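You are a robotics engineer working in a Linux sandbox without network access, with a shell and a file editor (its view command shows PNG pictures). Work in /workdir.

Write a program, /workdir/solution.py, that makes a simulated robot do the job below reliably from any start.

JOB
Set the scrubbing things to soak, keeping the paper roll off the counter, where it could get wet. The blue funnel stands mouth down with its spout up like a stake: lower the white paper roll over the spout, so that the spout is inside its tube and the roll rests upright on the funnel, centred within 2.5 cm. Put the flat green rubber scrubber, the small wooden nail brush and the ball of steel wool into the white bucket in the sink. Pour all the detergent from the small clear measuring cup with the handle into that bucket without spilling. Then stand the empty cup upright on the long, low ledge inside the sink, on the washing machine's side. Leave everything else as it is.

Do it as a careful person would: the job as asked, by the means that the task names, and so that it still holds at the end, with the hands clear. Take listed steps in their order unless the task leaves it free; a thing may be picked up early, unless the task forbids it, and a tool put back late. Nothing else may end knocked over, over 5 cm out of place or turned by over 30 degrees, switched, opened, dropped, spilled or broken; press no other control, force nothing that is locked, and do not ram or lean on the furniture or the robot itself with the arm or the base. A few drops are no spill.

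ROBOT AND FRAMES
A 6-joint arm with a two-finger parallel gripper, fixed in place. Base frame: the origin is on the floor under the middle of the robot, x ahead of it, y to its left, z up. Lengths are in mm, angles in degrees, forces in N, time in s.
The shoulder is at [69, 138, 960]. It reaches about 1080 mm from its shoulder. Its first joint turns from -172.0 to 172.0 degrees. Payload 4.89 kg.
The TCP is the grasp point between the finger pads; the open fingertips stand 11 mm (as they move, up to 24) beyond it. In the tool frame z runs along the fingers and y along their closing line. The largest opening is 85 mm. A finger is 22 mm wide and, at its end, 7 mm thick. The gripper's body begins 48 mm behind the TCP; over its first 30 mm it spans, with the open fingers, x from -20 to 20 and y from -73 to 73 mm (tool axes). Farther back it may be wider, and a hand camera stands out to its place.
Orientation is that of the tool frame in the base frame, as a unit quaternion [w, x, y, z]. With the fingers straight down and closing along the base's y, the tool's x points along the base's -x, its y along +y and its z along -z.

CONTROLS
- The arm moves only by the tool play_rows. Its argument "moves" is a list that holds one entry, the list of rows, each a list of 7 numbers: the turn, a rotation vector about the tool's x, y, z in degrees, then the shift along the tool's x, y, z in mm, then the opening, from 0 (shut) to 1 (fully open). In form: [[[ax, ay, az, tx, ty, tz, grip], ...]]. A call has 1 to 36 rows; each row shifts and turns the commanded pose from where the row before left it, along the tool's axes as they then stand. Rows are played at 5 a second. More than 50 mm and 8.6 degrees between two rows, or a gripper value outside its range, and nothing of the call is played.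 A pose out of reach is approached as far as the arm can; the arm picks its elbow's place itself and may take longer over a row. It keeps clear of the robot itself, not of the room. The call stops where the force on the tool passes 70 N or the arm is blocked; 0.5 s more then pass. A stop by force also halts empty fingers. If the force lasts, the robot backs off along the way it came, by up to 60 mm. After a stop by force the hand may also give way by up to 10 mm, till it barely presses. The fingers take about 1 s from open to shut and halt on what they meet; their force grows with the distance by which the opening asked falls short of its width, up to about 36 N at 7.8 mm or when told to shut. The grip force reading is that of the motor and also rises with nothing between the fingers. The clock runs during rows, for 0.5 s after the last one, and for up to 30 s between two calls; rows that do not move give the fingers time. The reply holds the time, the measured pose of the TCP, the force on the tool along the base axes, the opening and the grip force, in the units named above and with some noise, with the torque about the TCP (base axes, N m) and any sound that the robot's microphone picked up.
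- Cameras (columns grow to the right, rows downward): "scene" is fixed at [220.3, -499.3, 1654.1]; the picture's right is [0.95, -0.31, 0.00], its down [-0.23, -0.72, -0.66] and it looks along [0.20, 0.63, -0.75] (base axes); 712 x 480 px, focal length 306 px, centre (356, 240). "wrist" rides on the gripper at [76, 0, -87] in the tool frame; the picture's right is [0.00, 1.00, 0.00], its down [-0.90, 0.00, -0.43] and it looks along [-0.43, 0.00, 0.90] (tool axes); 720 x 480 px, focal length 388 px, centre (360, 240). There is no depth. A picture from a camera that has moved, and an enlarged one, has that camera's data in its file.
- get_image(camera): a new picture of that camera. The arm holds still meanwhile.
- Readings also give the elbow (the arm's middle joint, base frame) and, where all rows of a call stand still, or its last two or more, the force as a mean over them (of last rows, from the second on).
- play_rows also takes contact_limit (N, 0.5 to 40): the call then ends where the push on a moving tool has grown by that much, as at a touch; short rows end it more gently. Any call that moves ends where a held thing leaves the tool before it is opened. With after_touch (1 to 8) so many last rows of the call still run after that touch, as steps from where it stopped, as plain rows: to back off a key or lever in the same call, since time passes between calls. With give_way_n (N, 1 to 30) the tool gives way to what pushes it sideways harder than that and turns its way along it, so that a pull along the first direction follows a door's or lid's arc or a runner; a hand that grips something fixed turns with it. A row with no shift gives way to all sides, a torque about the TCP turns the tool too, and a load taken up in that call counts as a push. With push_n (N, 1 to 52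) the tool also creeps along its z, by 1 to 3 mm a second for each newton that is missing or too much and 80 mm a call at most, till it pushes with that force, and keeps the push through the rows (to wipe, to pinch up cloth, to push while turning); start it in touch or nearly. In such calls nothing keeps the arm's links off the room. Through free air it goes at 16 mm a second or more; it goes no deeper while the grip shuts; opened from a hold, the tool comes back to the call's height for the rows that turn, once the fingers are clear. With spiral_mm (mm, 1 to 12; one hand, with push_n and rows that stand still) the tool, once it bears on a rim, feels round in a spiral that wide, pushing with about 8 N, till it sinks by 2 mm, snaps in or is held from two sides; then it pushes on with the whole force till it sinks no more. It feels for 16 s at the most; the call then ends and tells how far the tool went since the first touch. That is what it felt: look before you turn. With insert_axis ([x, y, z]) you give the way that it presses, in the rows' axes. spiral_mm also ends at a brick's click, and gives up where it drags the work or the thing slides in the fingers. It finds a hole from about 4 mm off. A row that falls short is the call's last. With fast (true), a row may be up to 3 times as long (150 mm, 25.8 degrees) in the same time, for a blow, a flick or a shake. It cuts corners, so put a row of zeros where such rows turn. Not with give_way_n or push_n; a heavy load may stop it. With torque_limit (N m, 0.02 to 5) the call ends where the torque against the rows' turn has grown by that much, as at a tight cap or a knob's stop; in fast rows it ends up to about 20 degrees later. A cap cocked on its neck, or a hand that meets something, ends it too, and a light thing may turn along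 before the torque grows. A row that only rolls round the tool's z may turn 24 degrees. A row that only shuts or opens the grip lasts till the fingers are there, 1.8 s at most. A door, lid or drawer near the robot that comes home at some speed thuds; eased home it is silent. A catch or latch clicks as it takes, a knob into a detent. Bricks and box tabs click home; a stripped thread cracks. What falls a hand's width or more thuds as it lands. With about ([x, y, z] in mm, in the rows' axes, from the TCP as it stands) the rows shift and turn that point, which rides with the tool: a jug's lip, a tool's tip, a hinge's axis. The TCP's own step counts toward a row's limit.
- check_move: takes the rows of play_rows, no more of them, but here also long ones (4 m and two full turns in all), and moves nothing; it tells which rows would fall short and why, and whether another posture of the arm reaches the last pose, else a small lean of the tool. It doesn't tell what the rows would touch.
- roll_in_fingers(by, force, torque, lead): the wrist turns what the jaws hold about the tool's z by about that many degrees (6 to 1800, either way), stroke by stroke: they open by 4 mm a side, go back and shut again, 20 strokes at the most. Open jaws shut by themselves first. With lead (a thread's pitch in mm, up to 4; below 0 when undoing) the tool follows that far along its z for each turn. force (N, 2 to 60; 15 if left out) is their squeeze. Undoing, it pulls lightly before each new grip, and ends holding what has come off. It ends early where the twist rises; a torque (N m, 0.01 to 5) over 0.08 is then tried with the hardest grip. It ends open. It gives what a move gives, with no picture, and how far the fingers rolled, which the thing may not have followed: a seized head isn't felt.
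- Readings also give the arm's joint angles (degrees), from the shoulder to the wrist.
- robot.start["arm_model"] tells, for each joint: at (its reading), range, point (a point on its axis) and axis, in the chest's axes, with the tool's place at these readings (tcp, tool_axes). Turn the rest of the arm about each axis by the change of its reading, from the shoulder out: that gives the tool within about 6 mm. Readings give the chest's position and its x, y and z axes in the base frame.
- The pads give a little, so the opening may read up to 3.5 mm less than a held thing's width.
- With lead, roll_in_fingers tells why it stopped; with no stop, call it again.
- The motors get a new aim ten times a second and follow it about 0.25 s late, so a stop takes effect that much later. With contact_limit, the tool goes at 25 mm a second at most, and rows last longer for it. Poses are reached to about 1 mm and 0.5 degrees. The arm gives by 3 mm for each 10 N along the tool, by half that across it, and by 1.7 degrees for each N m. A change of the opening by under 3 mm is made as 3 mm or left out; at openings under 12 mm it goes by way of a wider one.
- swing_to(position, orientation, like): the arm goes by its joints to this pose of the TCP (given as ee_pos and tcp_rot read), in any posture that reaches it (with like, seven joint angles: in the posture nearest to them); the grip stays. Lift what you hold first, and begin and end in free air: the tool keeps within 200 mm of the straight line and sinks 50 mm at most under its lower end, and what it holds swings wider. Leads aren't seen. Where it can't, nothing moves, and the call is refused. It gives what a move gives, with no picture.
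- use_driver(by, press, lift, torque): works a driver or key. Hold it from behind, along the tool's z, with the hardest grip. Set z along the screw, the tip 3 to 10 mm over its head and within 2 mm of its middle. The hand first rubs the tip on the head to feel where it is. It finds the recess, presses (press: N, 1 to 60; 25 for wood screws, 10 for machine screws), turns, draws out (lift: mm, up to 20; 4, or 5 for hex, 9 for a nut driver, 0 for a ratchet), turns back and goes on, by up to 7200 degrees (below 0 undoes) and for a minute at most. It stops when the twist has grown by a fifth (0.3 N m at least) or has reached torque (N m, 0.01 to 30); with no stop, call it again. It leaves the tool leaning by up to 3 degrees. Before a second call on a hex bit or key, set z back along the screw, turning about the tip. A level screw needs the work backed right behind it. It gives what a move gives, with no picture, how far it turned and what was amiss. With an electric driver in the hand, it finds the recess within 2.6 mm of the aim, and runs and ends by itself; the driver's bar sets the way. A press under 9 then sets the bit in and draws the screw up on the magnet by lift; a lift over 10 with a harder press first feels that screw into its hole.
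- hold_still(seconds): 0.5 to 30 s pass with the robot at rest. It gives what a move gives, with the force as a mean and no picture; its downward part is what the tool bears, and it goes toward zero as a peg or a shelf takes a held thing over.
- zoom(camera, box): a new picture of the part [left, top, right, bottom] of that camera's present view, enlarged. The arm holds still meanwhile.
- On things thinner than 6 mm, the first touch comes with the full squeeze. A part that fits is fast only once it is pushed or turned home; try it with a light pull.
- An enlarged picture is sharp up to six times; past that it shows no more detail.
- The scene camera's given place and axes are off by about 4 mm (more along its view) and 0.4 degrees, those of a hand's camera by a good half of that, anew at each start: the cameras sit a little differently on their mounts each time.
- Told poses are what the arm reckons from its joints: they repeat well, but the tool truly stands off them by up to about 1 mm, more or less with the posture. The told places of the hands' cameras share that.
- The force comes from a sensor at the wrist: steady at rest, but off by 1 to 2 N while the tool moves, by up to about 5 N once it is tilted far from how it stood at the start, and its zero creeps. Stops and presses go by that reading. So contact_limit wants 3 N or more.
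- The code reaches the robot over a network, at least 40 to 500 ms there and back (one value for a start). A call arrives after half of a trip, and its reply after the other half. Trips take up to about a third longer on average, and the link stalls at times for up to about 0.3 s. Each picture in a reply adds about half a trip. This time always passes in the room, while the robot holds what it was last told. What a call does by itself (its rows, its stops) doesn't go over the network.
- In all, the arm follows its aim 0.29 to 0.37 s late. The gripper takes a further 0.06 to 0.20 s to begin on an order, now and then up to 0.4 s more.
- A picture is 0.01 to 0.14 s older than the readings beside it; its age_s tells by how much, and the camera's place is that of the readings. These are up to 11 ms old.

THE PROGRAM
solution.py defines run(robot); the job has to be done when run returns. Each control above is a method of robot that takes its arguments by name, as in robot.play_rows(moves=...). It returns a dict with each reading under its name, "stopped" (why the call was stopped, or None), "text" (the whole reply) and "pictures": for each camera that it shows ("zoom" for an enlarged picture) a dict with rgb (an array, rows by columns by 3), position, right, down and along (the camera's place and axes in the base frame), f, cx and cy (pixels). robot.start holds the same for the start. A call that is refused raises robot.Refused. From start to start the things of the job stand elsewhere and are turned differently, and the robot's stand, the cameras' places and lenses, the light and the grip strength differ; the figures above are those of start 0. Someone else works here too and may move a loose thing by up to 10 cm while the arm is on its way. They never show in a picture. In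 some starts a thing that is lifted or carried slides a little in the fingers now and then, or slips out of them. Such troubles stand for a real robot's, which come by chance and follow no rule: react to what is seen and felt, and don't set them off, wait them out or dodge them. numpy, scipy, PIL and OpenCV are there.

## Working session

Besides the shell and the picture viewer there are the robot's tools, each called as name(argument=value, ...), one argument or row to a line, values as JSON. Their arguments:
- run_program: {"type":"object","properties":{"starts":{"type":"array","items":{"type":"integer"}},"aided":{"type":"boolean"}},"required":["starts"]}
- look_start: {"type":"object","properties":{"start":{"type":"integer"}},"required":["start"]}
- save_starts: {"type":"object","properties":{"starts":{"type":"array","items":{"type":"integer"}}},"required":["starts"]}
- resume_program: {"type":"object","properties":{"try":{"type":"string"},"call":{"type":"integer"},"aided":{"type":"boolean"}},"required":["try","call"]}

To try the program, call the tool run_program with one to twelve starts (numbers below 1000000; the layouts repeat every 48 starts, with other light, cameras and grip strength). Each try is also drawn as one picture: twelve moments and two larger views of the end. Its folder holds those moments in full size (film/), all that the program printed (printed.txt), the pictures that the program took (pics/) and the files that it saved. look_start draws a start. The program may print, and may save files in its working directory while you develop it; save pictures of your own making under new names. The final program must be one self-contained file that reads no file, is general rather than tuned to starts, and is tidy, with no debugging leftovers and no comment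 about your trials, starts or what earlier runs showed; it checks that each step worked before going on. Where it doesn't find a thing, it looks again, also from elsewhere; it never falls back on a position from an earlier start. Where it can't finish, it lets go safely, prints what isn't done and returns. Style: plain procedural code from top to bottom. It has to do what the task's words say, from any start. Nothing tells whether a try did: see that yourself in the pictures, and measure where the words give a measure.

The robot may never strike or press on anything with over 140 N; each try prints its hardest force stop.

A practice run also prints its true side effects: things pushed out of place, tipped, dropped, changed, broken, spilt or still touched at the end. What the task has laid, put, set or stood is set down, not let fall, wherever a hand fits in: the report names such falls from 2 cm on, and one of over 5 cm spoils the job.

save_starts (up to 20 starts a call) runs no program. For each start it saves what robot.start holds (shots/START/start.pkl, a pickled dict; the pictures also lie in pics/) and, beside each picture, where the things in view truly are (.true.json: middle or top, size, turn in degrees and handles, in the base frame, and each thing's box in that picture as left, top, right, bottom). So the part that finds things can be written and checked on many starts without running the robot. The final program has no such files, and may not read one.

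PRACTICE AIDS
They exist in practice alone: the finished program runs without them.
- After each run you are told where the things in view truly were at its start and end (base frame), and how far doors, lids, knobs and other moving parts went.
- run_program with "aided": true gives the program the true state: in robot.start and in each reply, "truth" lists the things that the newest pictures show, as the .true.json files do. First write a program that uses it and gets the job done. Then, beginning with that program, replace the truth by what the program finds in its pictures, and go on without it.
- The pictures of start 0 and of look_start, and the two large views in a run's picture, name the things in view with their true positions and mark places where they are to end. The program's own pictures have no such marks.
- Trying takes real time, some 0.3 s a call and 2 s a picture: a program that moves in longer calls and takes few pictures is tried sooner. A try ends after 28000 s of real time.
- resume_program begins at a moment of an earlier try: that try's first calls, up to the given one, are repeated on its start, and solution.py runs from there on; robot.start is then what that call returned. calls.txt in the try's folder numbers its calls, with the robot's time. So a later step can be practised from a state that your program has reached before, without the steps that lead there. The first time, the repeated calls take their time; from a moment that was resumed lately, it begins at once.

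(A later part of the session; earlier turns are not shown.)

run_program(
  starts=[2,3,4,5,6,8,12,14],
  aided=true,
)

```text
start 2: the program ran to its end; ended at 224 s after 150 calls; force stops 0; side effects: none; picture: runs/020_start2/film.png
truly, at the start (base frame, mm): kitchen roll middle [414.0, -481.0, 1029.0], turned 47.0 degrees; funnel middle [661.0, -476.0, 976.0], turned 66.0 degrees; silicone scrubber middle [885.0, 194.0, 935.0], turned -90.0 degrees; bucket middle [653.0, -21.0, 751.0], turned -84.0 degrees; nail brush middle [418.0, 302.0, 931.0], turned 120.0 degrees; steel scourer middle [535.0, 343.0, 931.0], turned -177.0 degrees; measuring cup middle [879.0, 320.0, 957.0], turned 163.0 degrees; sink ledge top [600.0, -308.0, 828.0], turned -90.0 degrees
truly, at the end (base frame, mm): kitchen roll middle [658.0, -490.0, 1085.0], turned 6.0 degrees; funnel middle [662.0, -475.0, 976.0], turned 66.0 degrees; silicone scrubber middle [619.0, 2.0, 633.0], turned 145.0 degrees; bucket middle [653.0, -21.0, 751.0], turned -84.0 degrees; nail brush middle [655.0, -52.0, 643.0], turned 91.0 degrees; steel scourer middle [650.0, 48.0, 655.0], turned 164.0 degrees; measuring cup middle [601.0, -299.0, 871.0], turned 37.0 degrees; sink ledge top [600.0, -308.0, 828.0], turned -90.0 degrees; swivel spout middle [814.0, -13.0, 1019.0], turned to 35.5 degrees (shut -35.0, open 60.0); bucket handle middle [667.0, -156.0, 886.0], turned to -0.0 degrees (shut 0.0, open 164.0); cold tap handle middle [877.0, -25.0, 969.0], turned to 0.0 degrees (shut 0.0, open 80.0); hand soap pump middle [774.0, -315.0, 976.0], slid to -0.0 (shut 0.0, open 9.0); hot tap handle middle [876.0, 88.0, 969.0], turned to 0.0 degrees (shut 0.0, open 80.0);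 castile soap pump middle [846.0, -283.0, 980.0], slid to -0.0 (shut 0.0, open 9.0); hand soap bottle middle [775.0, -318.0, 894.0], turned -86.0 degrees
truly, parts that move: soil level dial turns from 0 (shut) to 114 (open) degrees: 76 at the start, 76 to 76 on the way, 76 at the end; hand soap pump slides from 0 (shut) to 9 (open) mm: -0 at the start, -0 to -0 on the way, -0 at the end; castile soap pump slides from 0 (shut) to 9 (open) mm: -0 at the start, -0 to -0 on the way, -0 at the end; bucket handle turns from 0 (shut) to 164 (open) degrees: -0 at the start, -0 to -0 on the way, -0 at the end; cold tap handle turns from 0 (shut) to 80 (open) degrees: 0 at the start, 0 to 0 on the way, 0 at the end; hot tap handle turns from 0 (shut) to 80 (open) degrees: 0 at the start, 0 to 0 on the way, 0 at the end; swivel spout turns from -35 (shut) to 60 (open) degrees: 35.5 at the start, 35.5 to 35.5 on the way, 35.5 at the end
  shut 32.4
   [lifted] held roll off [ 2.9 -0.8  0.1] tilt 1 (model 0) w 32.0
   [arrived] held roll off [ 2.8 -1.7  0.8] tilt 2 (model 0) w 32.0
roll seated at [  56.  -178.6  975.9] [-0.7 -0.8  0.9]
  shut 59.9
   [lifted] held scrubber off [ 7.1  7.7 -1.2] tilt 1 (model 0) w 59.9
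   [arrived] held scrubber off [ 3.2 -9.8 -2.7] tilt 13 (model 12) w 59.9
scrubber touched -1.7402413854727001 1.871472755852062 [ 0.5  0.  -1.1]
  shut 35.6
   [lifted] held brush off [ 1.  -0.3 -0.6] tilt 0 (model 0) w 35.6
   [arrived] held brush off [-0.7 -1.6 -4.9] tilt 26 (model 27) w 35.6
brush touched 1.6919512992992622 7.242818498399576 [-0.4 -0.5 -0.3]
  shut 43.6
   [lifted] held wool off [-0.5  2.3 -5.1] tilt 0 (model 0) w 40.0
   [arrived] held wool off [-0.8 -0.1 -5.5] tilt 26 (model 27) w 40.0
wool touched -0.2768946133857071 7.735500534668027 [ 0.4  0.7 -0.2]
  shut 71.3
   [lifted] held cup off [-0.   0.7 -0.5] tilt 0 (model 0) w 71.3
   [arrived] held cup off [ 0.3  0.1 -1.3] tilt 2 (model 0) w 70.4
   [arrived] held cup off [ 0.5 -0.4 -0.2] tilt 1 (model 0) w 70.4
cup touched -3.5283555449518644 1.0675463598966257 [-1.4 -1.2  1.6]

start 3: the program ran to its end; ended at 287 s after 156 calls; force stops 0; side effects: none; picture: runs/020_start3/film.png
truly, at the start (base frame, mm): kitchen roll middle [492.0, -327.0, 1029.0], turned -126.0 degrees; funnel middle [741.0, -293.0, 976.0], turned -11.0 degrees; silicone scrubber middle [884.0, 344.0, 935.0], turned -90.0 degrees; bucket middle [653.0, 129.0, 751.0], turned -84.0 degrees; nail brush middle [406.0, 471.0, 931.0], turned -126.0 degrees; steel scourer middle [557.0, 463.0, 931.0], turned 6.0 degrees; measuring cup middle [845.0, 472.0, 957.0], turned 130.0 degrees; sink ledge top [600.0, -158.0, 828.0], turned -90.0 degrees; bucket handle middle [667.0, -6.0, 886.0], turned to -0.0 degrees (shut 0.0, open 164.0); hand soap pump middle [774.0, -165.0, 976.0], slid to -0.0 (shut 0.0, open 9.0)
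truly, at the end (base frame, mm): kitchen roll middle [735.0, -291.0, 1086.0], turned 3.0 degrees; funnel middle [741.0, -292.0, 976.0], turned -11.0 degrees; silicone scrubber middle [611.0, 147.0, 633.0], turned 146.0 degrees; bucket middle [652.0, 129.0, 751.0], turned -84.0 degrees; nail brush middle [657.0, 93.0, 643.0], turned 86.0 degrees; steel scourer middle [647.0, 199.0, 652.0], turned -16.0 degrees; measuring cup middle [600.0, -149.0, 871.0], turned 22.0 degrees; swivel spout middle [814.0, 138.0, 1019.0], turned to 35.5 degrees (shut -35.0, open 60.0); bucket handle middle [667.0, -6.0, 886.0], turned to -0.0 degrees (shut 0.0, open 164.0); cold tap handle middle [877.0, 125.0, 969.0], turned to 0.0 degrees (shut 0.0, open 80.0); hand soap pump middle [774.0, -165.0, 976.0], slid to -0.0 (shut 0.0, open 9.0); hot tap handle middle [876.0, 238.0, 969.0], turned to 0.0 degrees (shut 0.0, open 80.0); night light middle [664.0, 530.0, 1216.0], turned 0.0 degrees; hand soap bottle middle [776.0, -168.0, 894.0], turned -86.0 degrees
truly, parts that move: bucket handle turns from 0 (shut) to 164 (open) degrees: -0 at the start, -0 to -0 on the way, -0 at the end; hand soap pump slides from 0 (shut) to 9 (open) mm: -0 at the start, -0 to -0 on the way, -0 at the end; soil level dial turns from 0 (shut) to 114 (open) degrees: 76 at the start, 76 to 76 on the way, 76 at the end; wash temperature dial turns from 0 (shut) to 114 (open) degrees: 76 at the start, 76 to 76 on the way, 76 at the end; castile soap pump slides from 0 (shut) to 9 (open) mm: -0 at the start, -0 to -0 on the way, -0 at the end; washer cycle dial turns from 0 (shut) to 225 (open) degrees: 0 at the start, 0 to 0 on the way, 0 at the end; swivel spout turns from -35 (shut) to 60 (open) degrees: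 35.5 at the start, 35.5 to 35.5 on the way, 35.5 at the end; hot tap handle turns from 0 (shut) to 80 (open) degrees: 0 at the start, 0 to 0 on the way, 0 at the end
  shut 32.4
   [lifted] held roll off [-2.6 -0.4 -1.2] tilt 0 (model 0) w 32.0
   [arrived] held roll off [ 1.8 -2.  -1.4] tilt 1 (model 0) w 32.0
roll seated at [ 130.8 -133.2  977.7] [-0.4  0.1  0.4]
  shut 59.6
   [lifted] held scrubber off [ 8.3  6.8 -2.1] tilt 0 (model 0) w 60.0
   [arrived] held scrubber off [  1.7 -10.5  -2.7] tilt 12 (model 12) w 60.0
scrubber touched 5.7597586145273 1.8696850850199251 [ 1.  -0.1 -1.8]
  shut 35.6
   [lifted] held brush off [ 0.1  0.3 -3.9] tilt 0 (model 1) w 35.6
   [arrived] held brush off [-1.2 -0.8 -6.3] tilt 18 (model 16) w 36.0
brush touched 2.844810035549699 5.875966335479202 [ 1.   0.7 -1.1]
   [find wool] MOVED wool [-43. 621. 931.] [ 30. 635. 931.] 0 tcp [ -42.3  621.1 1008.3]
   moved: wool [-43. 621. 914.] [ 30. 635. 914.]
  shut 40.4
   [lifted] held wool off [-0.8  0.5 -4.5] tilt 0 (model 0) w 39.2
   [arrived] held wool off [-0.2  0.7 -3.9] tilt 17 (model 17) w 39.2
wool touched 0.0851181293631953 6.867971969357815 [ 0.7 -0.3 -0.1]
  shut 70.8
   [lifted] held cup off [0.1 0.5 0.7] tilt 0 (model 0) w 70.8
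   [arrived] held cup off [0.1 0.6 0.4] tilt 1 (model 0) w 70.8
   [arrived] held cup off [-0.5  0.5  4.1] tilt 2 (model 0) w 70.0
cup touched -7.528355544951864 1.067876844242011 [ 0.6  1.8 -1.6]

start 4: the program ran to its end; ended at 248 s after 151 calls; force stops 0; side effects: none; picture: runs/020_start4/film.png
truly, at the start (base frame, mm): kitchen roll middle [630.0, -44.0, 1029.0], turned -168.0 degrees; funnel middle [786.0, 138.0, 976.0], turned 140.0 degrees; silicone scrubber middle [488.0, 763.0, 935.0], turned -45.0 degrees; bucket middle [457.0, 466.0, 751.0], turned -39.0 degrees; nail brush middle [95.0, 489.0, 931.0], turned -52.0 degrees; steel scourer middle [184.0, 588.0, 931.0], turned -36.0 degrees; measuring cup middle [383.0, 806.0, 957.0], turned 12.0 degrees; sink ledge top [642.0, 207.0, 828.0], turned -45.0 degrees
truly, at the end (base frame, mm): kitchen roll middle [797.0, 129.0, 1085.0], turned 50.0 degrees; funnel middle [786.0, 139.0, 976.0], turned 140.0 degrees; silicone scrubber middle [388.0, 483.0, 633.0], turned -145.0 degrees; bucket middle [457.0, 466.0, 751.0], turned -39.0 degrees; nail brush middle [483.0, 451.0, 643.0], turned -75.0 degrees; steel scourer middle [426.0, 489.0, 666.0], turned 117.0 degrees; measuring cup middle [641.0, 209.0, 871.0], turned -166.0 degrees; sink ledge top [642.0, 207.0, 828.0], turned -45.0 degrees; swivel spout middle [584.0, 567.0, 1019.0], turned to 35.5 degrees (shut -35.0, open 60.0); bucket handle middle [563.0, 380.0, 886.0], turned to -0.0 degrees (shut 0.0, open 164.0); cold tap handle middle [637.0, 602.0, 969.0], turned to 0.0 degrees (shut 0.0, open 80.0); hand soap pump middle [751.0, 345.0, 976.0], slid to -0.0 (shut 0.0, open 9.0); castile soap pump middle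 [779.0, 418.0, 980.0], slid to -0.0 (shut 0.0, open 9.0); hot tap handle middle [557.0, 682.0, 969.0], turned to 0.0 degrees (shut 0.0, open 80.0); hand soap bottle middle [754.0, 343.0, 894.0], turned -41.0 degrees; night light middle [200.0, 738.0, 1216.0], turned 45.0 degrees
truly, parts that move: soil level dial turns from 0 (shut) to 114 (open) degrees: 76 at the start, 76 to 76 on the way, 76 at the end; wash temperature dial turns from 0 (shut) to 114 (open) degrees: 76 at the start, 76 to 76 on the way, 76 at the end; hand soap pump slides from 0 (shut) to 9 (open) mm: -0 at the start, -0 to -0 on the way, -0 at the end; castile soap pump slides from 0 (shut) to 9 (open) mm: -0 at the start, -0 to -0 on the way, -0 at the end; bucket handle turns from 0 (shut) to 164 (open) degrees: -0 at the start, -0 to -0 on the way, -0 at the end; hot tap handle turns from 0 (shut) to 80 (open) degrees: 0 at the start, 0 to 0 on the way, 0 at the end; swivel spout turns from -35 (shut) to 60 (open) degrees: 35.5 at the start, 35.5 to 35.5 on the way, 35.5 at the end; cold tap handle turns from 0 (shut) to 80 (open) degrees: 0 at the start, 0 to 0 on the way, 0 at the end
  shut 31.8
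   [lifted] held roll off [-0.4  2.7 -0.2] tilt 1 (model 0) w 31.8
   [arrived] held roll off [ 1.8 -1.9  0.3] tilt 1 (model 0) w 31.8
roll seated at [  53.3 -161.8  976. ] [0.1 0.2 0.7]
  shut 59.6
   [lifted] held scrubber off [ 7.   6.7 -0.6] tilt 1 (model 0) w 59.6
   [arrived] held scrubber off [ 5.9 -6.9 -2.9] tilt 17 (model 17) w 59.6
scrubber touched -1.9314051860162635 1.0820765922943352 [ 1.5 -0.3  0.8]
  shut 35.5
   [lifted] held brush off [-0.2 -0.3 -0.7] tilt 0 (model 0) w 35.5
   [arrived] held brush off [-0.3 -0.5 -0.2] tilt 24 (model 24) w 35.5
brush touched -6.617576563782222 3.5568403623856804 [ 1.3 -0.6  0.7]
  shut 39.2
   [lifted] held wool off [ 0.6  0.  -4.6] tilt 0 (model 0) w 38.5
   [arrived] held wool off [-1.  -0.6 -4.5] tilt 12 (model 12) w 38.1
wool touched 27.123666429256104 7.960268129760592 [ 1.  -0.4  1.5]
  shut 70.7
   [lifted] held cup off [ 0.3  0.3 -0.1] tilt 0 (model 0) w 70.7
   [arrived] held cup off [ 0.3  0.1 -0.5] tilt 0 (model 0) w 70.7
   [arrived] held cup off [-0.3  0.1 -0.2] tilt 0 (model 0) w 70.7
cup touched -3.428355544951728 0.6388571428571426 [ 1.2 -1.2  1.3]

start 5: the program ran to its end; ended at 233 s after 151 calls; force stops 0; side effects: none; picture: runs/020_start5/film.png
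truly, at the start (base frame, mm): kitchen roll middle [611.0, 8.0, 1029.0], turned 12.0 degrees; funnel middle [726.0, 125.0, 976.0], turned -41.0 degrees; silicone scrubber middle [453.0, 798.0, 935.0], turned -45.0 degrees; bucket middle [422.0, 501.0, 751.0], turned -39.0 degrees; nail brush middle [95.0, 540.0, 931.0], turned -177.0 degrees; steel scourer middle [199.0, 726.0, 931.0], turned -143.0 degrees; measuring cup middle [338.0, 853.0, 957.0], turned -15.0 degrees; sink ledge top [607.0, 242.0, 828.0], turned -45.0 degrees; night light middle [165.0, 774.0, 1216.0], turned 45.0 degrees
truly, at the end (base frame, mm): kitchen roll middle [720.0, 130.0, 1085.0], turned 49.0 degrees; funnel middle [723.0, 129.0, 976.0], turned -41.0 degrees; silicone scrubber middle [342.0, 508.0, 633.0], turned 104.0 degrees; bucket middle [422.0, 501.0, 751.0], turned -39.0 degrees; nail brush middle [450.0, 485.0, 643.0], turned -77.0 degrees; steel scourer middle [390.0, 528.0, 657.0], turned -92.0 degrees; measuring cup middle [606.0, 244.0, 871.0], turned -162.0 degrees; sink ledge top [607.0, 242.0, 828.0], turned -45.0 degrees; swivel spout middle [549.0, 602.0, 1019.0], turned to 35.5 degrees (shut -35.0, open 60.0); bucket handle middle [528.0, 415.0, 886.0], turned to -0.0 degrees (shut 0.0, open 164.0); cold tap handle middle [602.0, 638.0, 969.0], turned to 0.0 degrees (shut 0.0, open 80.0); hand soap pump middle [717.0, 379.0, 976.0], slid to -0.0 (shut 0.0, open 9.0); castile soap pump middle [744.0, 452.0, 980.0], slid to -0.0 (shut 0.0, open 9.0); hot tap handle middle [522.0, 717.0, 969.0], turned to 0.0 degrees (shut 0.0, open 80.0); hand soap bottle middle [720.0, 378.0, 894.0], turned -41.0 degrees; night light middle [165.0, 774.0, 1216.0], turned 45.0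 degrees
truly, parts that move: soil level dial turns from 0 (shut) to 114 (open) degrees: 76 at the start, 76 to 76 on the way, 76 at the end; wash temperature dial turns from 0 (shut) to 114 (open) degrees: 76 at the start, 76 to 76 on the way, 76 at the end; hand soap pump slides from 0 (shut) to 9 (open) mm: -0 at the start, -0 to -0 on the way, -0 at the end; castile soap pump slides from 0 (shut) to 9 (open) mm: -0 at the start, -0 to -0 on the way, -0 at the end; bucket handle turns from 0 (shut) to 164 (open) degrees: -0 at the start, -0 to -0 on the way, -0 at the end; hot tap handle turns from 0 (shut) to 80 (open) degrees: 0 at the start, 0 to 0 on the way, 0 at the end; swivel spout turns from -35 (shut) to 60 (open) degrees: 35.5 at the start, 35.5 to 35.5 on the way, 35.5 at the end; cold tap handle turns from 0 (shut) to 80 (open) degrees: 0 at the start, 0 to 0 on the way, 0 at the end
  shut 30.7
   [lifted] held roll off [-0.2  0.1 -2. ] tilt 1 (model 0) w 30.4
   [arrived] held roll off [ 0.6 -0.3 -1.2] tilt 0 (model 0) w 30.4
roll seated at [   1.9 -157.4  978. ] [ 0.3 -0.1 -2. ]
   [find bucket] MOVED funnel [   1.4 -166.9  976. ] [   2.1 -161.9  976. ] 0 tcp [   1.2 -120.3 1263.5]
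  shut 59.5
   [lifted] held scrubber off [ 6.4  7.9 -1.2] tilt 1 (model 0) w 59.5
   [arrived] held scrubber off [-9.7 -4.3 -0.5] tilt 18 (model 17) w 59.5
scrubber touched -5.6515233524654604 1.0893327179115504 [ 0.2 -0.5  0.7]
  shut 35.5
   [lifted] held brush off [-0.1  0.7 -0.5] tilt 0 (model 0) w 35.5
   [arrived] held brush off [-0.2 -0.7  0.8] tilt 24 (model 24) w 35.5
brush touched -7.217576563782245 3.556840362385622 [ 1.3 -0.7  0.3]
  shut 43.2
   [lifted] held wool off [ 1.1  2.1 -4.9] tilt 0 (model 0) w 38.7
   [arrived] held wool off [-0.9  0.3 -5. ] tilt 17 (model 17) w 38.7
wool touched 18.985118129363173 8.252877976405497 [ 0.6 -0.4  0.2]
  shut 70.7
   [lifted] held cup off [-0.2 -0.4  0.7] tilt 0 (model 0) w 70.7
   [arrived] held cup off [0.  0.1 0.9] tilt 0 (model 0) w 70.7
   [arrived] held cup off [ 0.1 -0.5  0.4] tilt 0 (model 0) w 70.7
cup touched -4.328355544951819 0.6388571428571426 [ 2.1 -1.3  1. ]

start 6: the program ran to its end; ended at 229 s after 149 calls; force stops 0; side effects: none; picture: runs/020_start6/film.png
truly, at the start (base frame, mm): kitchen roll middle [609.0, -364.0, 1029.0], turned 47.0 degrees; funnel middle [778.0, -369.0, 976.0], turned 2.0 degrees; silicone scrubber middle [885.0, 294.0, 935.0], turned -90.0 degrees; bucket middle [635.0, 79.0, 751.0], turned -84.0 degrees; nail brush middle [413.0, 427.0, 931.0], turned 178.0 degrees; steel scourer middle [568.0, 430.0, 931.0], turned 108.0 degrees; measuring cup middle [730.0, 383.0, 957.0], turned 105.0 degrees; sink ledge top [600.0, -208.0, 828.0], turned -90.0 degrees
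truly, at the end (base frame, mm): kitchen roll middle [775.0, -373.0, 1085.0], turned 121.0 degrees; funnel middle [791.0, -365.0, 976.0], turned 3.0 degrees; silicone scrubber middle [601.0, 101.0, 633.0], turned 144.0 degrees; bucket middle [635.0, 79.0, 751.0], turned -84.0 degrees; nail brush middle [643.0, 15.0, 643.0], turned -95.0 degrees; steel scourer middle [629.0, 154.0, 653.0], turned 109.0 degrees; measuring cup middle [600.0, -200.0, 871.0], turned -135.0 degrees; sink ledge top [600.0, -208.0, 828.0], turned -90.0 degrees; swivel spout middle [814.0, 87.0, 1019.0], turned to 35.5 degrees (shut -35.0, open 60.0); bucket handle middle [649.0, -56.0, 886.0], turned to -0.0 degrees (shut 0.0, open 164.0); cold tap handle middle [877.0, 75.0, 969.0], turned to 0.0 degrees (shut 0.0, open 80.0); hand soap pump middle [756.0, -215.0, 976.0], slid to -0.0 (shut 0.0, open 9.0); hot tap handle middle [876.0, 188.0, 969.0], turned to 0.0 degrees (shut 0.0, open 80.0); castile soap pump middle [828.0, -183.0, 980.0], slid to -0.0 (shut 0.0, open 9.0); hand soap bottle middle [757.0, -218.0, 894.0], turned -86.0 degrees
truly, parts that move: hand soap pump slides from 0 (shut) to 9 (open) mm: -0 at the start, -0 to -0 on the way, -0 at the end; soil level dial turns from 0 (shut) to 114 (open) degrees: 76 at the start, 76 to 76 on the way, 76 at the end; castile soap pump slides from 0 (shut) to 9 (open) mm: -0 at the start, -0 to -0 on the way, -0 at the end; bucket handle turns from 0 (shut) to 164 (open) degrees: -0 at the start, -0 to -0 on the way, -0 at the end; wash temperature dial turns from 0 (shut) to 114 (open) degrees: 76 at the start, 76 to 76 on the way, 76 at the end; cold tap handle turns from 0 (shut) to 80 (open) degrees: 0 at the start, 0 to 0 on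 the way, 0 at the end; hot tap handle turns from 0 (shut) to 80 (open) degrees: 0 at the start, 0 to 0 on the way, 0 at the end; swivel spout turns from -35 (shut) to 60 (open) degrees: 35.5 at the start, 35.5 to 35.5 on the way, 35.5 at the end
  shut 34.1
   [lifted] held roll off [-1.3 -0.9  0.4] tilt 0 (model 0) w 33.3
   [arrived] held roll off [ 0.4 -1.7 -0.4] tilt 1 (model 0) w 33.3
roll seated at [ 167.2 -160.2  977.8] [-0.8  1.   1. ]
   [find bucket] MOVED funnel [ 178. -161.  976.] [ 191. -157.  976.] 0 tcp [ 139.6 -126.3 1266.2]
  shut 60.3
   [lifted] held scrubber off [ 6.8  7.8 -0.9] tilt 0 (model 0) w 60.3
   [arrived] held scrubber off [  2.6 -10.   -1.6] tilt 12 (model 12) w 60.3
scrubber touched -3.7402413854727 1.8696850850199251 [ 0.  -1.8 -1.1]
  shut 37.7
   [lifted] held brush off [ 0.  -0.7  0.1] tilt 0 (model 0) w 37.7
   [arrived] held brush off [1.  0.4 0.2] tilt 13 (model 12) w 37.7
brush touched -5.432767280338567 2.590775043322943 [-0.3 -1.5 -0.9]
  shut 40.8
   [lifted] held wool off [ 0.1  0.3 -6.4] tilt 0 (model 0) w 39.5
   [arrived] held wool off [-1.6 -0.2 -6.4] tilt 17 (model 17) w 39.5
wool touched 4.3851181293632635 6.752354201759213 [ 0.4 -0.5  0.4]
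  shut 44.5
   [lifted] held cup off [ 0.4  0.2 -0.4] tilt 0 (model 0) w 44.5
   [arrived] held cup off [-0.1 -0.1 -0.6] tilt 0 (model 0) w 44.5
   [arrived] held cup off [ 0.1 -0.1 -0.8] tilt 1 (model 1) w 44.5
cup touched -3.228355544951796 1.5617387192682675 [-0.6 -3.1 -0.9]

start 8: the program ran to its end; ended at 261 s after 149 calls; force stops 0; side effects: none; picture: runs/020_start8/film.png
truly, at the start (base frame, mm): kitchen roll middle [481.0, -352.0, 1029.0], turned 80.0 degrees; funnel middle [851.0, -335.0, 976.0], turned -159.0 degrees; silicone scrubber middle [885.0, 294.0, 935.0], turned -90.0 degrees; bucket middle [653.0, 98.0, 751.0], turned -84.0 degrees; nail brush middle [466.0, 384.0, 931.0], turned -169.0 degrees; steel scourer middle [661.0, 433.0, 931.0], turned -70.0 degrees; measuring cup middle [852.0, 441.0, 957.0], turned -94.0 degrees; sink ledge top [600.0, -208.0, 828.0], turned -90.0 degrees
truly, at the end (base frame, mm): kitchen roll middle [855.0, -329.0, 1086.0], turned 117.0 degrees; funnel middle [850.0, -334.0, 976.0], turned -159.0 degrees; silicone scrubber middle [613.0, 118.0, 633.0], turned 146.0 degrees; bucket middle [652.0, 98.0, 751.0], turned -84.0 degrees; nail brush middle [655.0, 26.0, 643.0], turned 88.0 degrees; steel scourer middle [645.0, 169.0, 653.0], turned -84.0 degrees; measuring cup middle [601.0, -200.0, 871.0], turned 45.0 degrees; sink ledge top [600.0, -208.0, 828.0], turned -90.0 degrees; swivel spout middle [814.0, 87.0, 1019.0], turned to 35.5 degrees (shut -35.0, open 60.0); bucket handle middle [667.0, -37.0, 886.0], turned to -0.0 degrees (shut 0.0, open 164.0); cold tap handle middle [877.0, 75.0, 969.0], turned to 0.0 degrees (shut 0.0, open 80.0); hand soap pump middle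 [775.0, -196.0, 976.0], slid to -0.0 (shut 0.0, open 9.0); hot tap handle middle [876.0, 188.0, 969.0], turned to 0.0 degrees (shut 0.0, open 80.0); castile soap pump middle [846.0, -164.0, 980.0], slid to -0.0 (shut 0.0, open 9.0); hand soap bottle middle [776.0, -199.0, 894.0], turned -86.0 degrees; night light middle [664.0, 480.0, 1216.0], turned 0.0 degrees
truly, parts that move: soil level dial turns from 0 (shut) to 114 (open) degrees: 76 at the start, 76 to 76 on the way, 76 at the end; hand soap pump slides from 0 (shut) to 9 (open) mm: -0 at the start, -0 to -0 on the way, -0 at the end; wash temperature dial turns from 0 (shut) to 114 (open) degrees: 76 at the start, 76 to 76 on the way, 76 at the end; bucket handle turns from 0 (shut) to 164 (open) degrees: -0 at the start, -0 to -0 on the way, -0 at the end; castile soap pump slides from 0 (shut) to 9 (open) mm: -0 at the start, -0 to -0 on the way, -0 at the end; hot tap handle turns from 0 (shut) to 80 (open) degrees: 0 at the start, 0 to 0 on the way, 0 at the end; swivel spout turns from -35 (shut) to 60 (open) degrees: 35.5 at the start, 35.5 to 35.5 on the way, 35.5 at the end; cold tap handle turns from 0 (shut) to 80 (open) degrees: 0 at the start, 0 to 0 on the way, 0 at the end
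  shut 35.5
   [lifted] held roll off [-1.3 -0.5 -0.4] tilt 1 (model 0) w 34.8
   [arrived] held roll off [-0.9 -1.1 -0.1] tilt 0 (model 0) w 34.8
roll seated at [ 260.5 -122.7  975.7] [-0.2  0.4  0.9]
  shut 61.0
   [lifted] held scrubber off [ 7.4  7.2 -1.1] tilt 0 (model 0) w 61.0
   [arrived] held scrubber off [  1.3 -10.9  -1.7] tilt 12 (model 12) w 61.0
scrubber touched -1.2402413854727001 1.869685085019925 [-1.   0.6 -0.6]
  shut 35.5
   [lifted] held brush off [ 0.4  0.2 -0.4] tilt 0 (model 0) w 35.5
   [arrived] held brush off [-0.4 -0.4 -0.4] tilt 26 (model 27) w 35.5
brush touched -5.708048700700601 4.943941572428986 [-0.2  0.4  0.8]
  shut 48.1
   [lifted] held wool off [-0.8  1.4 -6.9] tilt 0 (model 0) w 44.0
   [arrived] held wool off [-1.8  0.4 -5.6] tilt 14 (model 17) w 43.7
wool touched 3.185118129363218 6.733382484565172 [-1.1  1.1  0. ]
  shut 44.4
   [lifted] held cup off [ 0.8  1.1 -1.1] tilt 0 (model 0) w 44.4
   [arrived] held cup off [ 0.7  0.5 -0.1] tilt 1 (model 0) w 44.4
   [arrived] held cup off [-0.   0.6  1. ] tilt 0 (model 0) w 44.4
cup touched -5.1283555449517735 1.5617387192682675 [-0.8  1.1  0.7]

start 12: the program ran to its end; ended at 251 s after 157 calls; force stops 0; side effects: none; picture: runs/020_start12/film.png
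truly, at the start (base frame, mm): kitchen roll middle [248.0, -726.0, 1029.0], turned 22.0 degrees; funnel middle [416.0, -836.0, 976.0], turned 60.0 degrees; silicone scrubber middle [904.0, -417.0, 935.0], turned -135.0 degrees; bucket middle [605.0, -389.0, 751.0], turned -129.0 degrees; nail brush middle [683.0, 26.0, 931.0], turned 117.0 degrees; steel scourer middle [801.0, -115.0, 931.0], turned -153.0 degrees; measuring cup middle [883.0, -254.0, 957.0], turned 46.0 degrees; sink ledge top [348.0, -571.0, 828.0], turned -135.0 degrees
truly, at the end (base frame, mm): kitchen roll middle [406.0, -846.0, 1086.0], turned 75.0 degrees; funnel middle [416.0, -836.0, 976.0], turned 60.0 degrees; silicone scrubber middle [593.0, -348.0, 633.0], turned 99.0 degrees; bucket middle [605.0, -389.0, 751.0], turned -129.0 degrees; nail brush middle [554.0, -446.0, 643.0], turned -137.0 degrees; steel scourer middle [653.0, -331.0, 652.0], turned -30.0 degrees; measuring cup middle [351.0, -565.0, 871.0], turned 180.0 degrees; sink ledge top [348.0, -571.0, 828.0], turned -135.0 degrees; swivel spout middle [709.0, -514.0, 1019.0], turned to 35.5 degrees (shut -35.0, open 60.0); bucket handle middle [519.0, -495.0, 886.0], turned to -0.0 degrees (shut 0.0, open 164.0); cold tap handle middle [744.0, -567.0, 969.0], turned to 0.0 degrees (shut 0.0, open 80.0); hand soap pump middle [483.0, -684.0, 976.0], slid to -0.0 (shut 0.0, open 9.0); castile soap pump middle [556.0, -711.0, 980.0], slid to -0.0 (shut 0.0, open 9.0); hot tap handle middle [823.0, -486.0, 969.0], turned to 0.0 degrees (shut 0.0, open 80.0); hand soap bottle middle [482.0, -687.0, 894.0], turned -131.0 degrees; night light middle [880.0, -130.0, 1216.0], turned -45.0 degrees
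truly, parts that move: soil level dial turns from 0 (shut) to 114 (open) degrees: 76 at the start, 76 to 76 on the way, 76 at the end; hand soap pump slides from 0 (shut) to 9 (open) mm: -0 at the start, -0 to -0 on the way, -0 at the end; castile soap pump slides from 0 (shut) to 9 (open) mm: -0 at the start, -0 to -0 on the way, -0 at the end; wash temperature dial turns from 0 (shut) to 114 (open) degrees: 76 at the start, 76 to 76 on the way, 76 at the end; bucket handle turns from 0 (shut) to 164 (open) degrees: -0 at the start, -0 to -0 on the way, -0 at the end; hot tap handle turns from 0 (shut) to 80 (open) degrees: 0 at the start, 0 to 0 on the way, 0 at the end; swivel spout turns from -35 (shut) to 60 (open) degrees: 35.5 at the start, 35.5 to 35.5 on the way, 35.5 at the end; cold tap handle turns from 0 (shut) to 80 (open) degrees: 0 at the start, 0 to 0 on the way, 0 at the end
  shut 35.3
   [lifted] held roll off [-1.6 -2.6  0.3] tilt 0 (model 0) w 34.4
   [arrived] held roll off [-0.2 -2.6 -1. ] tilt 0 (model 0) w 34.0
roll seated at [ 237.5 -148.8  976.1] [ 2.  -0.9  0.9]
  shut 60.5
   [lifted] held scrubber off [ 7.7  5.7 -1.4] tilt 0 (model 0) w 60.5
   [arrived] held scrubber off [  1.2 -11.5  -1.7] tilt 12 (model 12) w 60.5
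scrubber touched -3.7402413854727 1.8696850850198317 [0.2 0.5 0.3]
  shut 41.2
   [lifted] held brush off [-4.   2.5 -0.2] tilt 2 (model 0) w 38.9
   [arrived] held brush off [-2.3 -6.4 -0.9] tilt 13 (model 15) w 38.9
brush touched -5.608388887305637 3.0786900143641827 [ 0.   0.3 -0.2]
   [find wool] MOVED wool [ -2.1 642.8 931. ] [-71.4 600.3 931. ] 0 tcp [  -7.5  627.8 1007.4]
   moved: wool [ -2.1 642.8 914. ] [-71.4 600.3 914. ]
  shut 47.2
   [lifted] held wool off [-0.1 -1.  -6.6] tilt 0 (model 0) w 41.6
   [arrived] held wool off [-0.8 -2.1 -6.3] tilt 13 (model 12) w 41.6
wool touched 10.123666429256104 6.253443034767078 [-0.1  0.7  1.6]
  shut 44.3
   [lifted] held cup off [-0.5  0.2  0.8] tilt 1 (model 0) w 44.3
   [arrived] held cup off [ 0.1 -3.5  1.1] tilt 0 (model 0) w 44.3
   [arrived] held cup off [-1.3 -2.2  0.5] tilt 1 (model 0) w 44.3
cup touched -5.028355544951751 1.5617387192682675 [-0.4  0.8 -0.4]

start 14: the program ran to its end; ended at 244 s after 151 calls; force stops 0; side effects: none; picture: runs/020_start14/film.png
truly, at the start (base frame, mm): kitchen roll middle [494.0, -342.0, 1029.0], turned 109.0 degrees; funnel middle [669.0, -362.0, 976.0], turned 91.0 degrees; silicone scrubber middle [935.0, 294.0, 935.0], turned -90.0 degrees; bucket middle [703.0, 93.0, 751.0], turned -84.0 degrees; nail brush middle [445.0, 395.0, 931.0], turned 132.0 degrees; steel scourer middle [663.0, 440.0, 931.0], turned 161.0 degrees; measuring cup middle [812.0, 409.0, 957.0], turned -1.0 degrees; sink ledge top [650.0, -208.0, 828.0], turned -90.0 degrees
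truly, at the end (base frame, mm): kitchen roll middle [671.0, -372.0, 1085.0], turned 5.0 degrees; funnel middle [668.0, -358.0, 976.0], turned 91.0 degrees; silicone scrubber middle [668.0, 115.0, 633.0], turned 145.0 degrees; bucket middle [703.0, 93.0, 751.0], turned -84.0 degrees; nail brush middle [709.0, 23.0, 643.0], turned -91.0 degrees; steel scourer middle [695.0, 165.0, 654.0], turned 147.0 degrees; measuring cup middle [651.0, -198.0, 871.0], turned -135.0 degrees; sink ledge top [650.0, -208.0, 828.0], turned -90.0 degrees; swivel spout middle [864.0, 87.0, 1019.0], turned to 35.5 degrees (shut -35.0, open 60.0); bucket handle middle [717.0, -42.0, 886.0], turned to -0.0 degrees (shut 0.0, open 164.0); cold tap handle middle [927.0, 75.0, 969.0], turned to 0.0 degrees (shut 0.0, open 80.0); hand soap pump middle [825.0, -201.0, 976.0], slid to -0.0 (shut 0.0, open 9.0); hot tap handle middle [926.0, 188.0, 969.0], turned to 0.0 degrees (shut 0.0, open 80.0); castile soap pump middle [896.0, -169.0, 980.0], slid to -0.0 (shut 0.0, open 9.0); hand soap bottle middle [826.0, -204.0, 894.0], turned -86.0 degrees
truly, parts that move: soil level dial turns from 0 (shut) to 114 (open) degrees: 76 at the start, 76 to 76 on the way, 76 at the end; wash temperature dial turns from 0 (shut) to 114 (open) degrees: 76 at the start, 76 to 76 on the way, 76 at the end; hand soap pump slides from 0 (shut) to 9 (open) mm: -0 at the start, -0 to -0 on the way, -0 at the end; castile soap pump slides from 0 (shut) to 9 (open) mm: -0 at the start, -0 to -0 on the way, -0 at the end; bucket handle turns from 0 (shut) to 164 (open) degrees: -0 at the start, -0 to -0 on the way, -0 at the end; hot tap handle turns from 0 (shut) to 80 (open) degrees: 0 at the start, 0 to 0 on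 the way, 0 at the end; swivel spout turns from -35 (shut) to 60 (open) degrees: 35.5 at the start, 35.5 to 35.5 on the way, 35.5 at the end; cold tap handle turns from 0 (shut) to 80 (open) degrees: 0 at the start, 0 to 0 on the way, 0 at the end
  shut 30.4
   [lifted] held roll off [ 0.1 -0.2 -0.3] tilt 0 (model 0) w 30.4
   [arrived] held roll off [-0.4 -0.2  0.2] tilt 0 (model 0) w 30.4
roll seated at [  19.2 -165.2  975.9] [-0.3  0.2 -1.2]
   [find bucket] MOVED funnel [  19. -154.  976.] [  18. -150.  976.] 0 tcp [  12.7 -128.2 1260.4]
  shut 59.6
   [lifted] held scrubber off [ 7.6  7.1 -2. ] tilt 0 (model 0) w 59.6
   [arrived] held scrubber off [  1.6 -10.1  -2.9] tilt 12 (model 12) w 59.6
scrubber touched -1.940241385472632 1.8696850850199254 [0.  1.  1.3]
  shut 35.6
   [lifted] held brush off [0.2 0.5 0. ] tilt 0 (model 0) w 35.6
   [arrived] held brush off [-0.4 -0.4 -0.2] tilt 27 (model 27) w 35.6
brush touched -3.1080487007005786 4.651156438844305 [0.3 1.  0.2]
  shut 40.7
   [lifted] held wool off [ 1.1  3.1 -7. ] tilt 0 (model 0) w 40.5
   [arrived] held wool off [-0.6  0.8 -7.4] tilt 27 (model 27) w 40.5
wool touched 1.9231053866142247 7.76198363412915 [0.6 0.  0.8]
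  shut 44.4
   [lifted] held cup off [-1.  -0.3  0.1] tilt 0 (model 0) w 44.4
   [arrived] held cup off [ 0.  -0.8 -0.1] tilt 0 (model 0) w 44.4
   [arrived] held cup off [ 0.5  0.2 -0.5] tilt 0 (model 0) w 44.4
cup touched -10.02835554495175 1.5617387192682675 [0.3 1.3 0. ]
```

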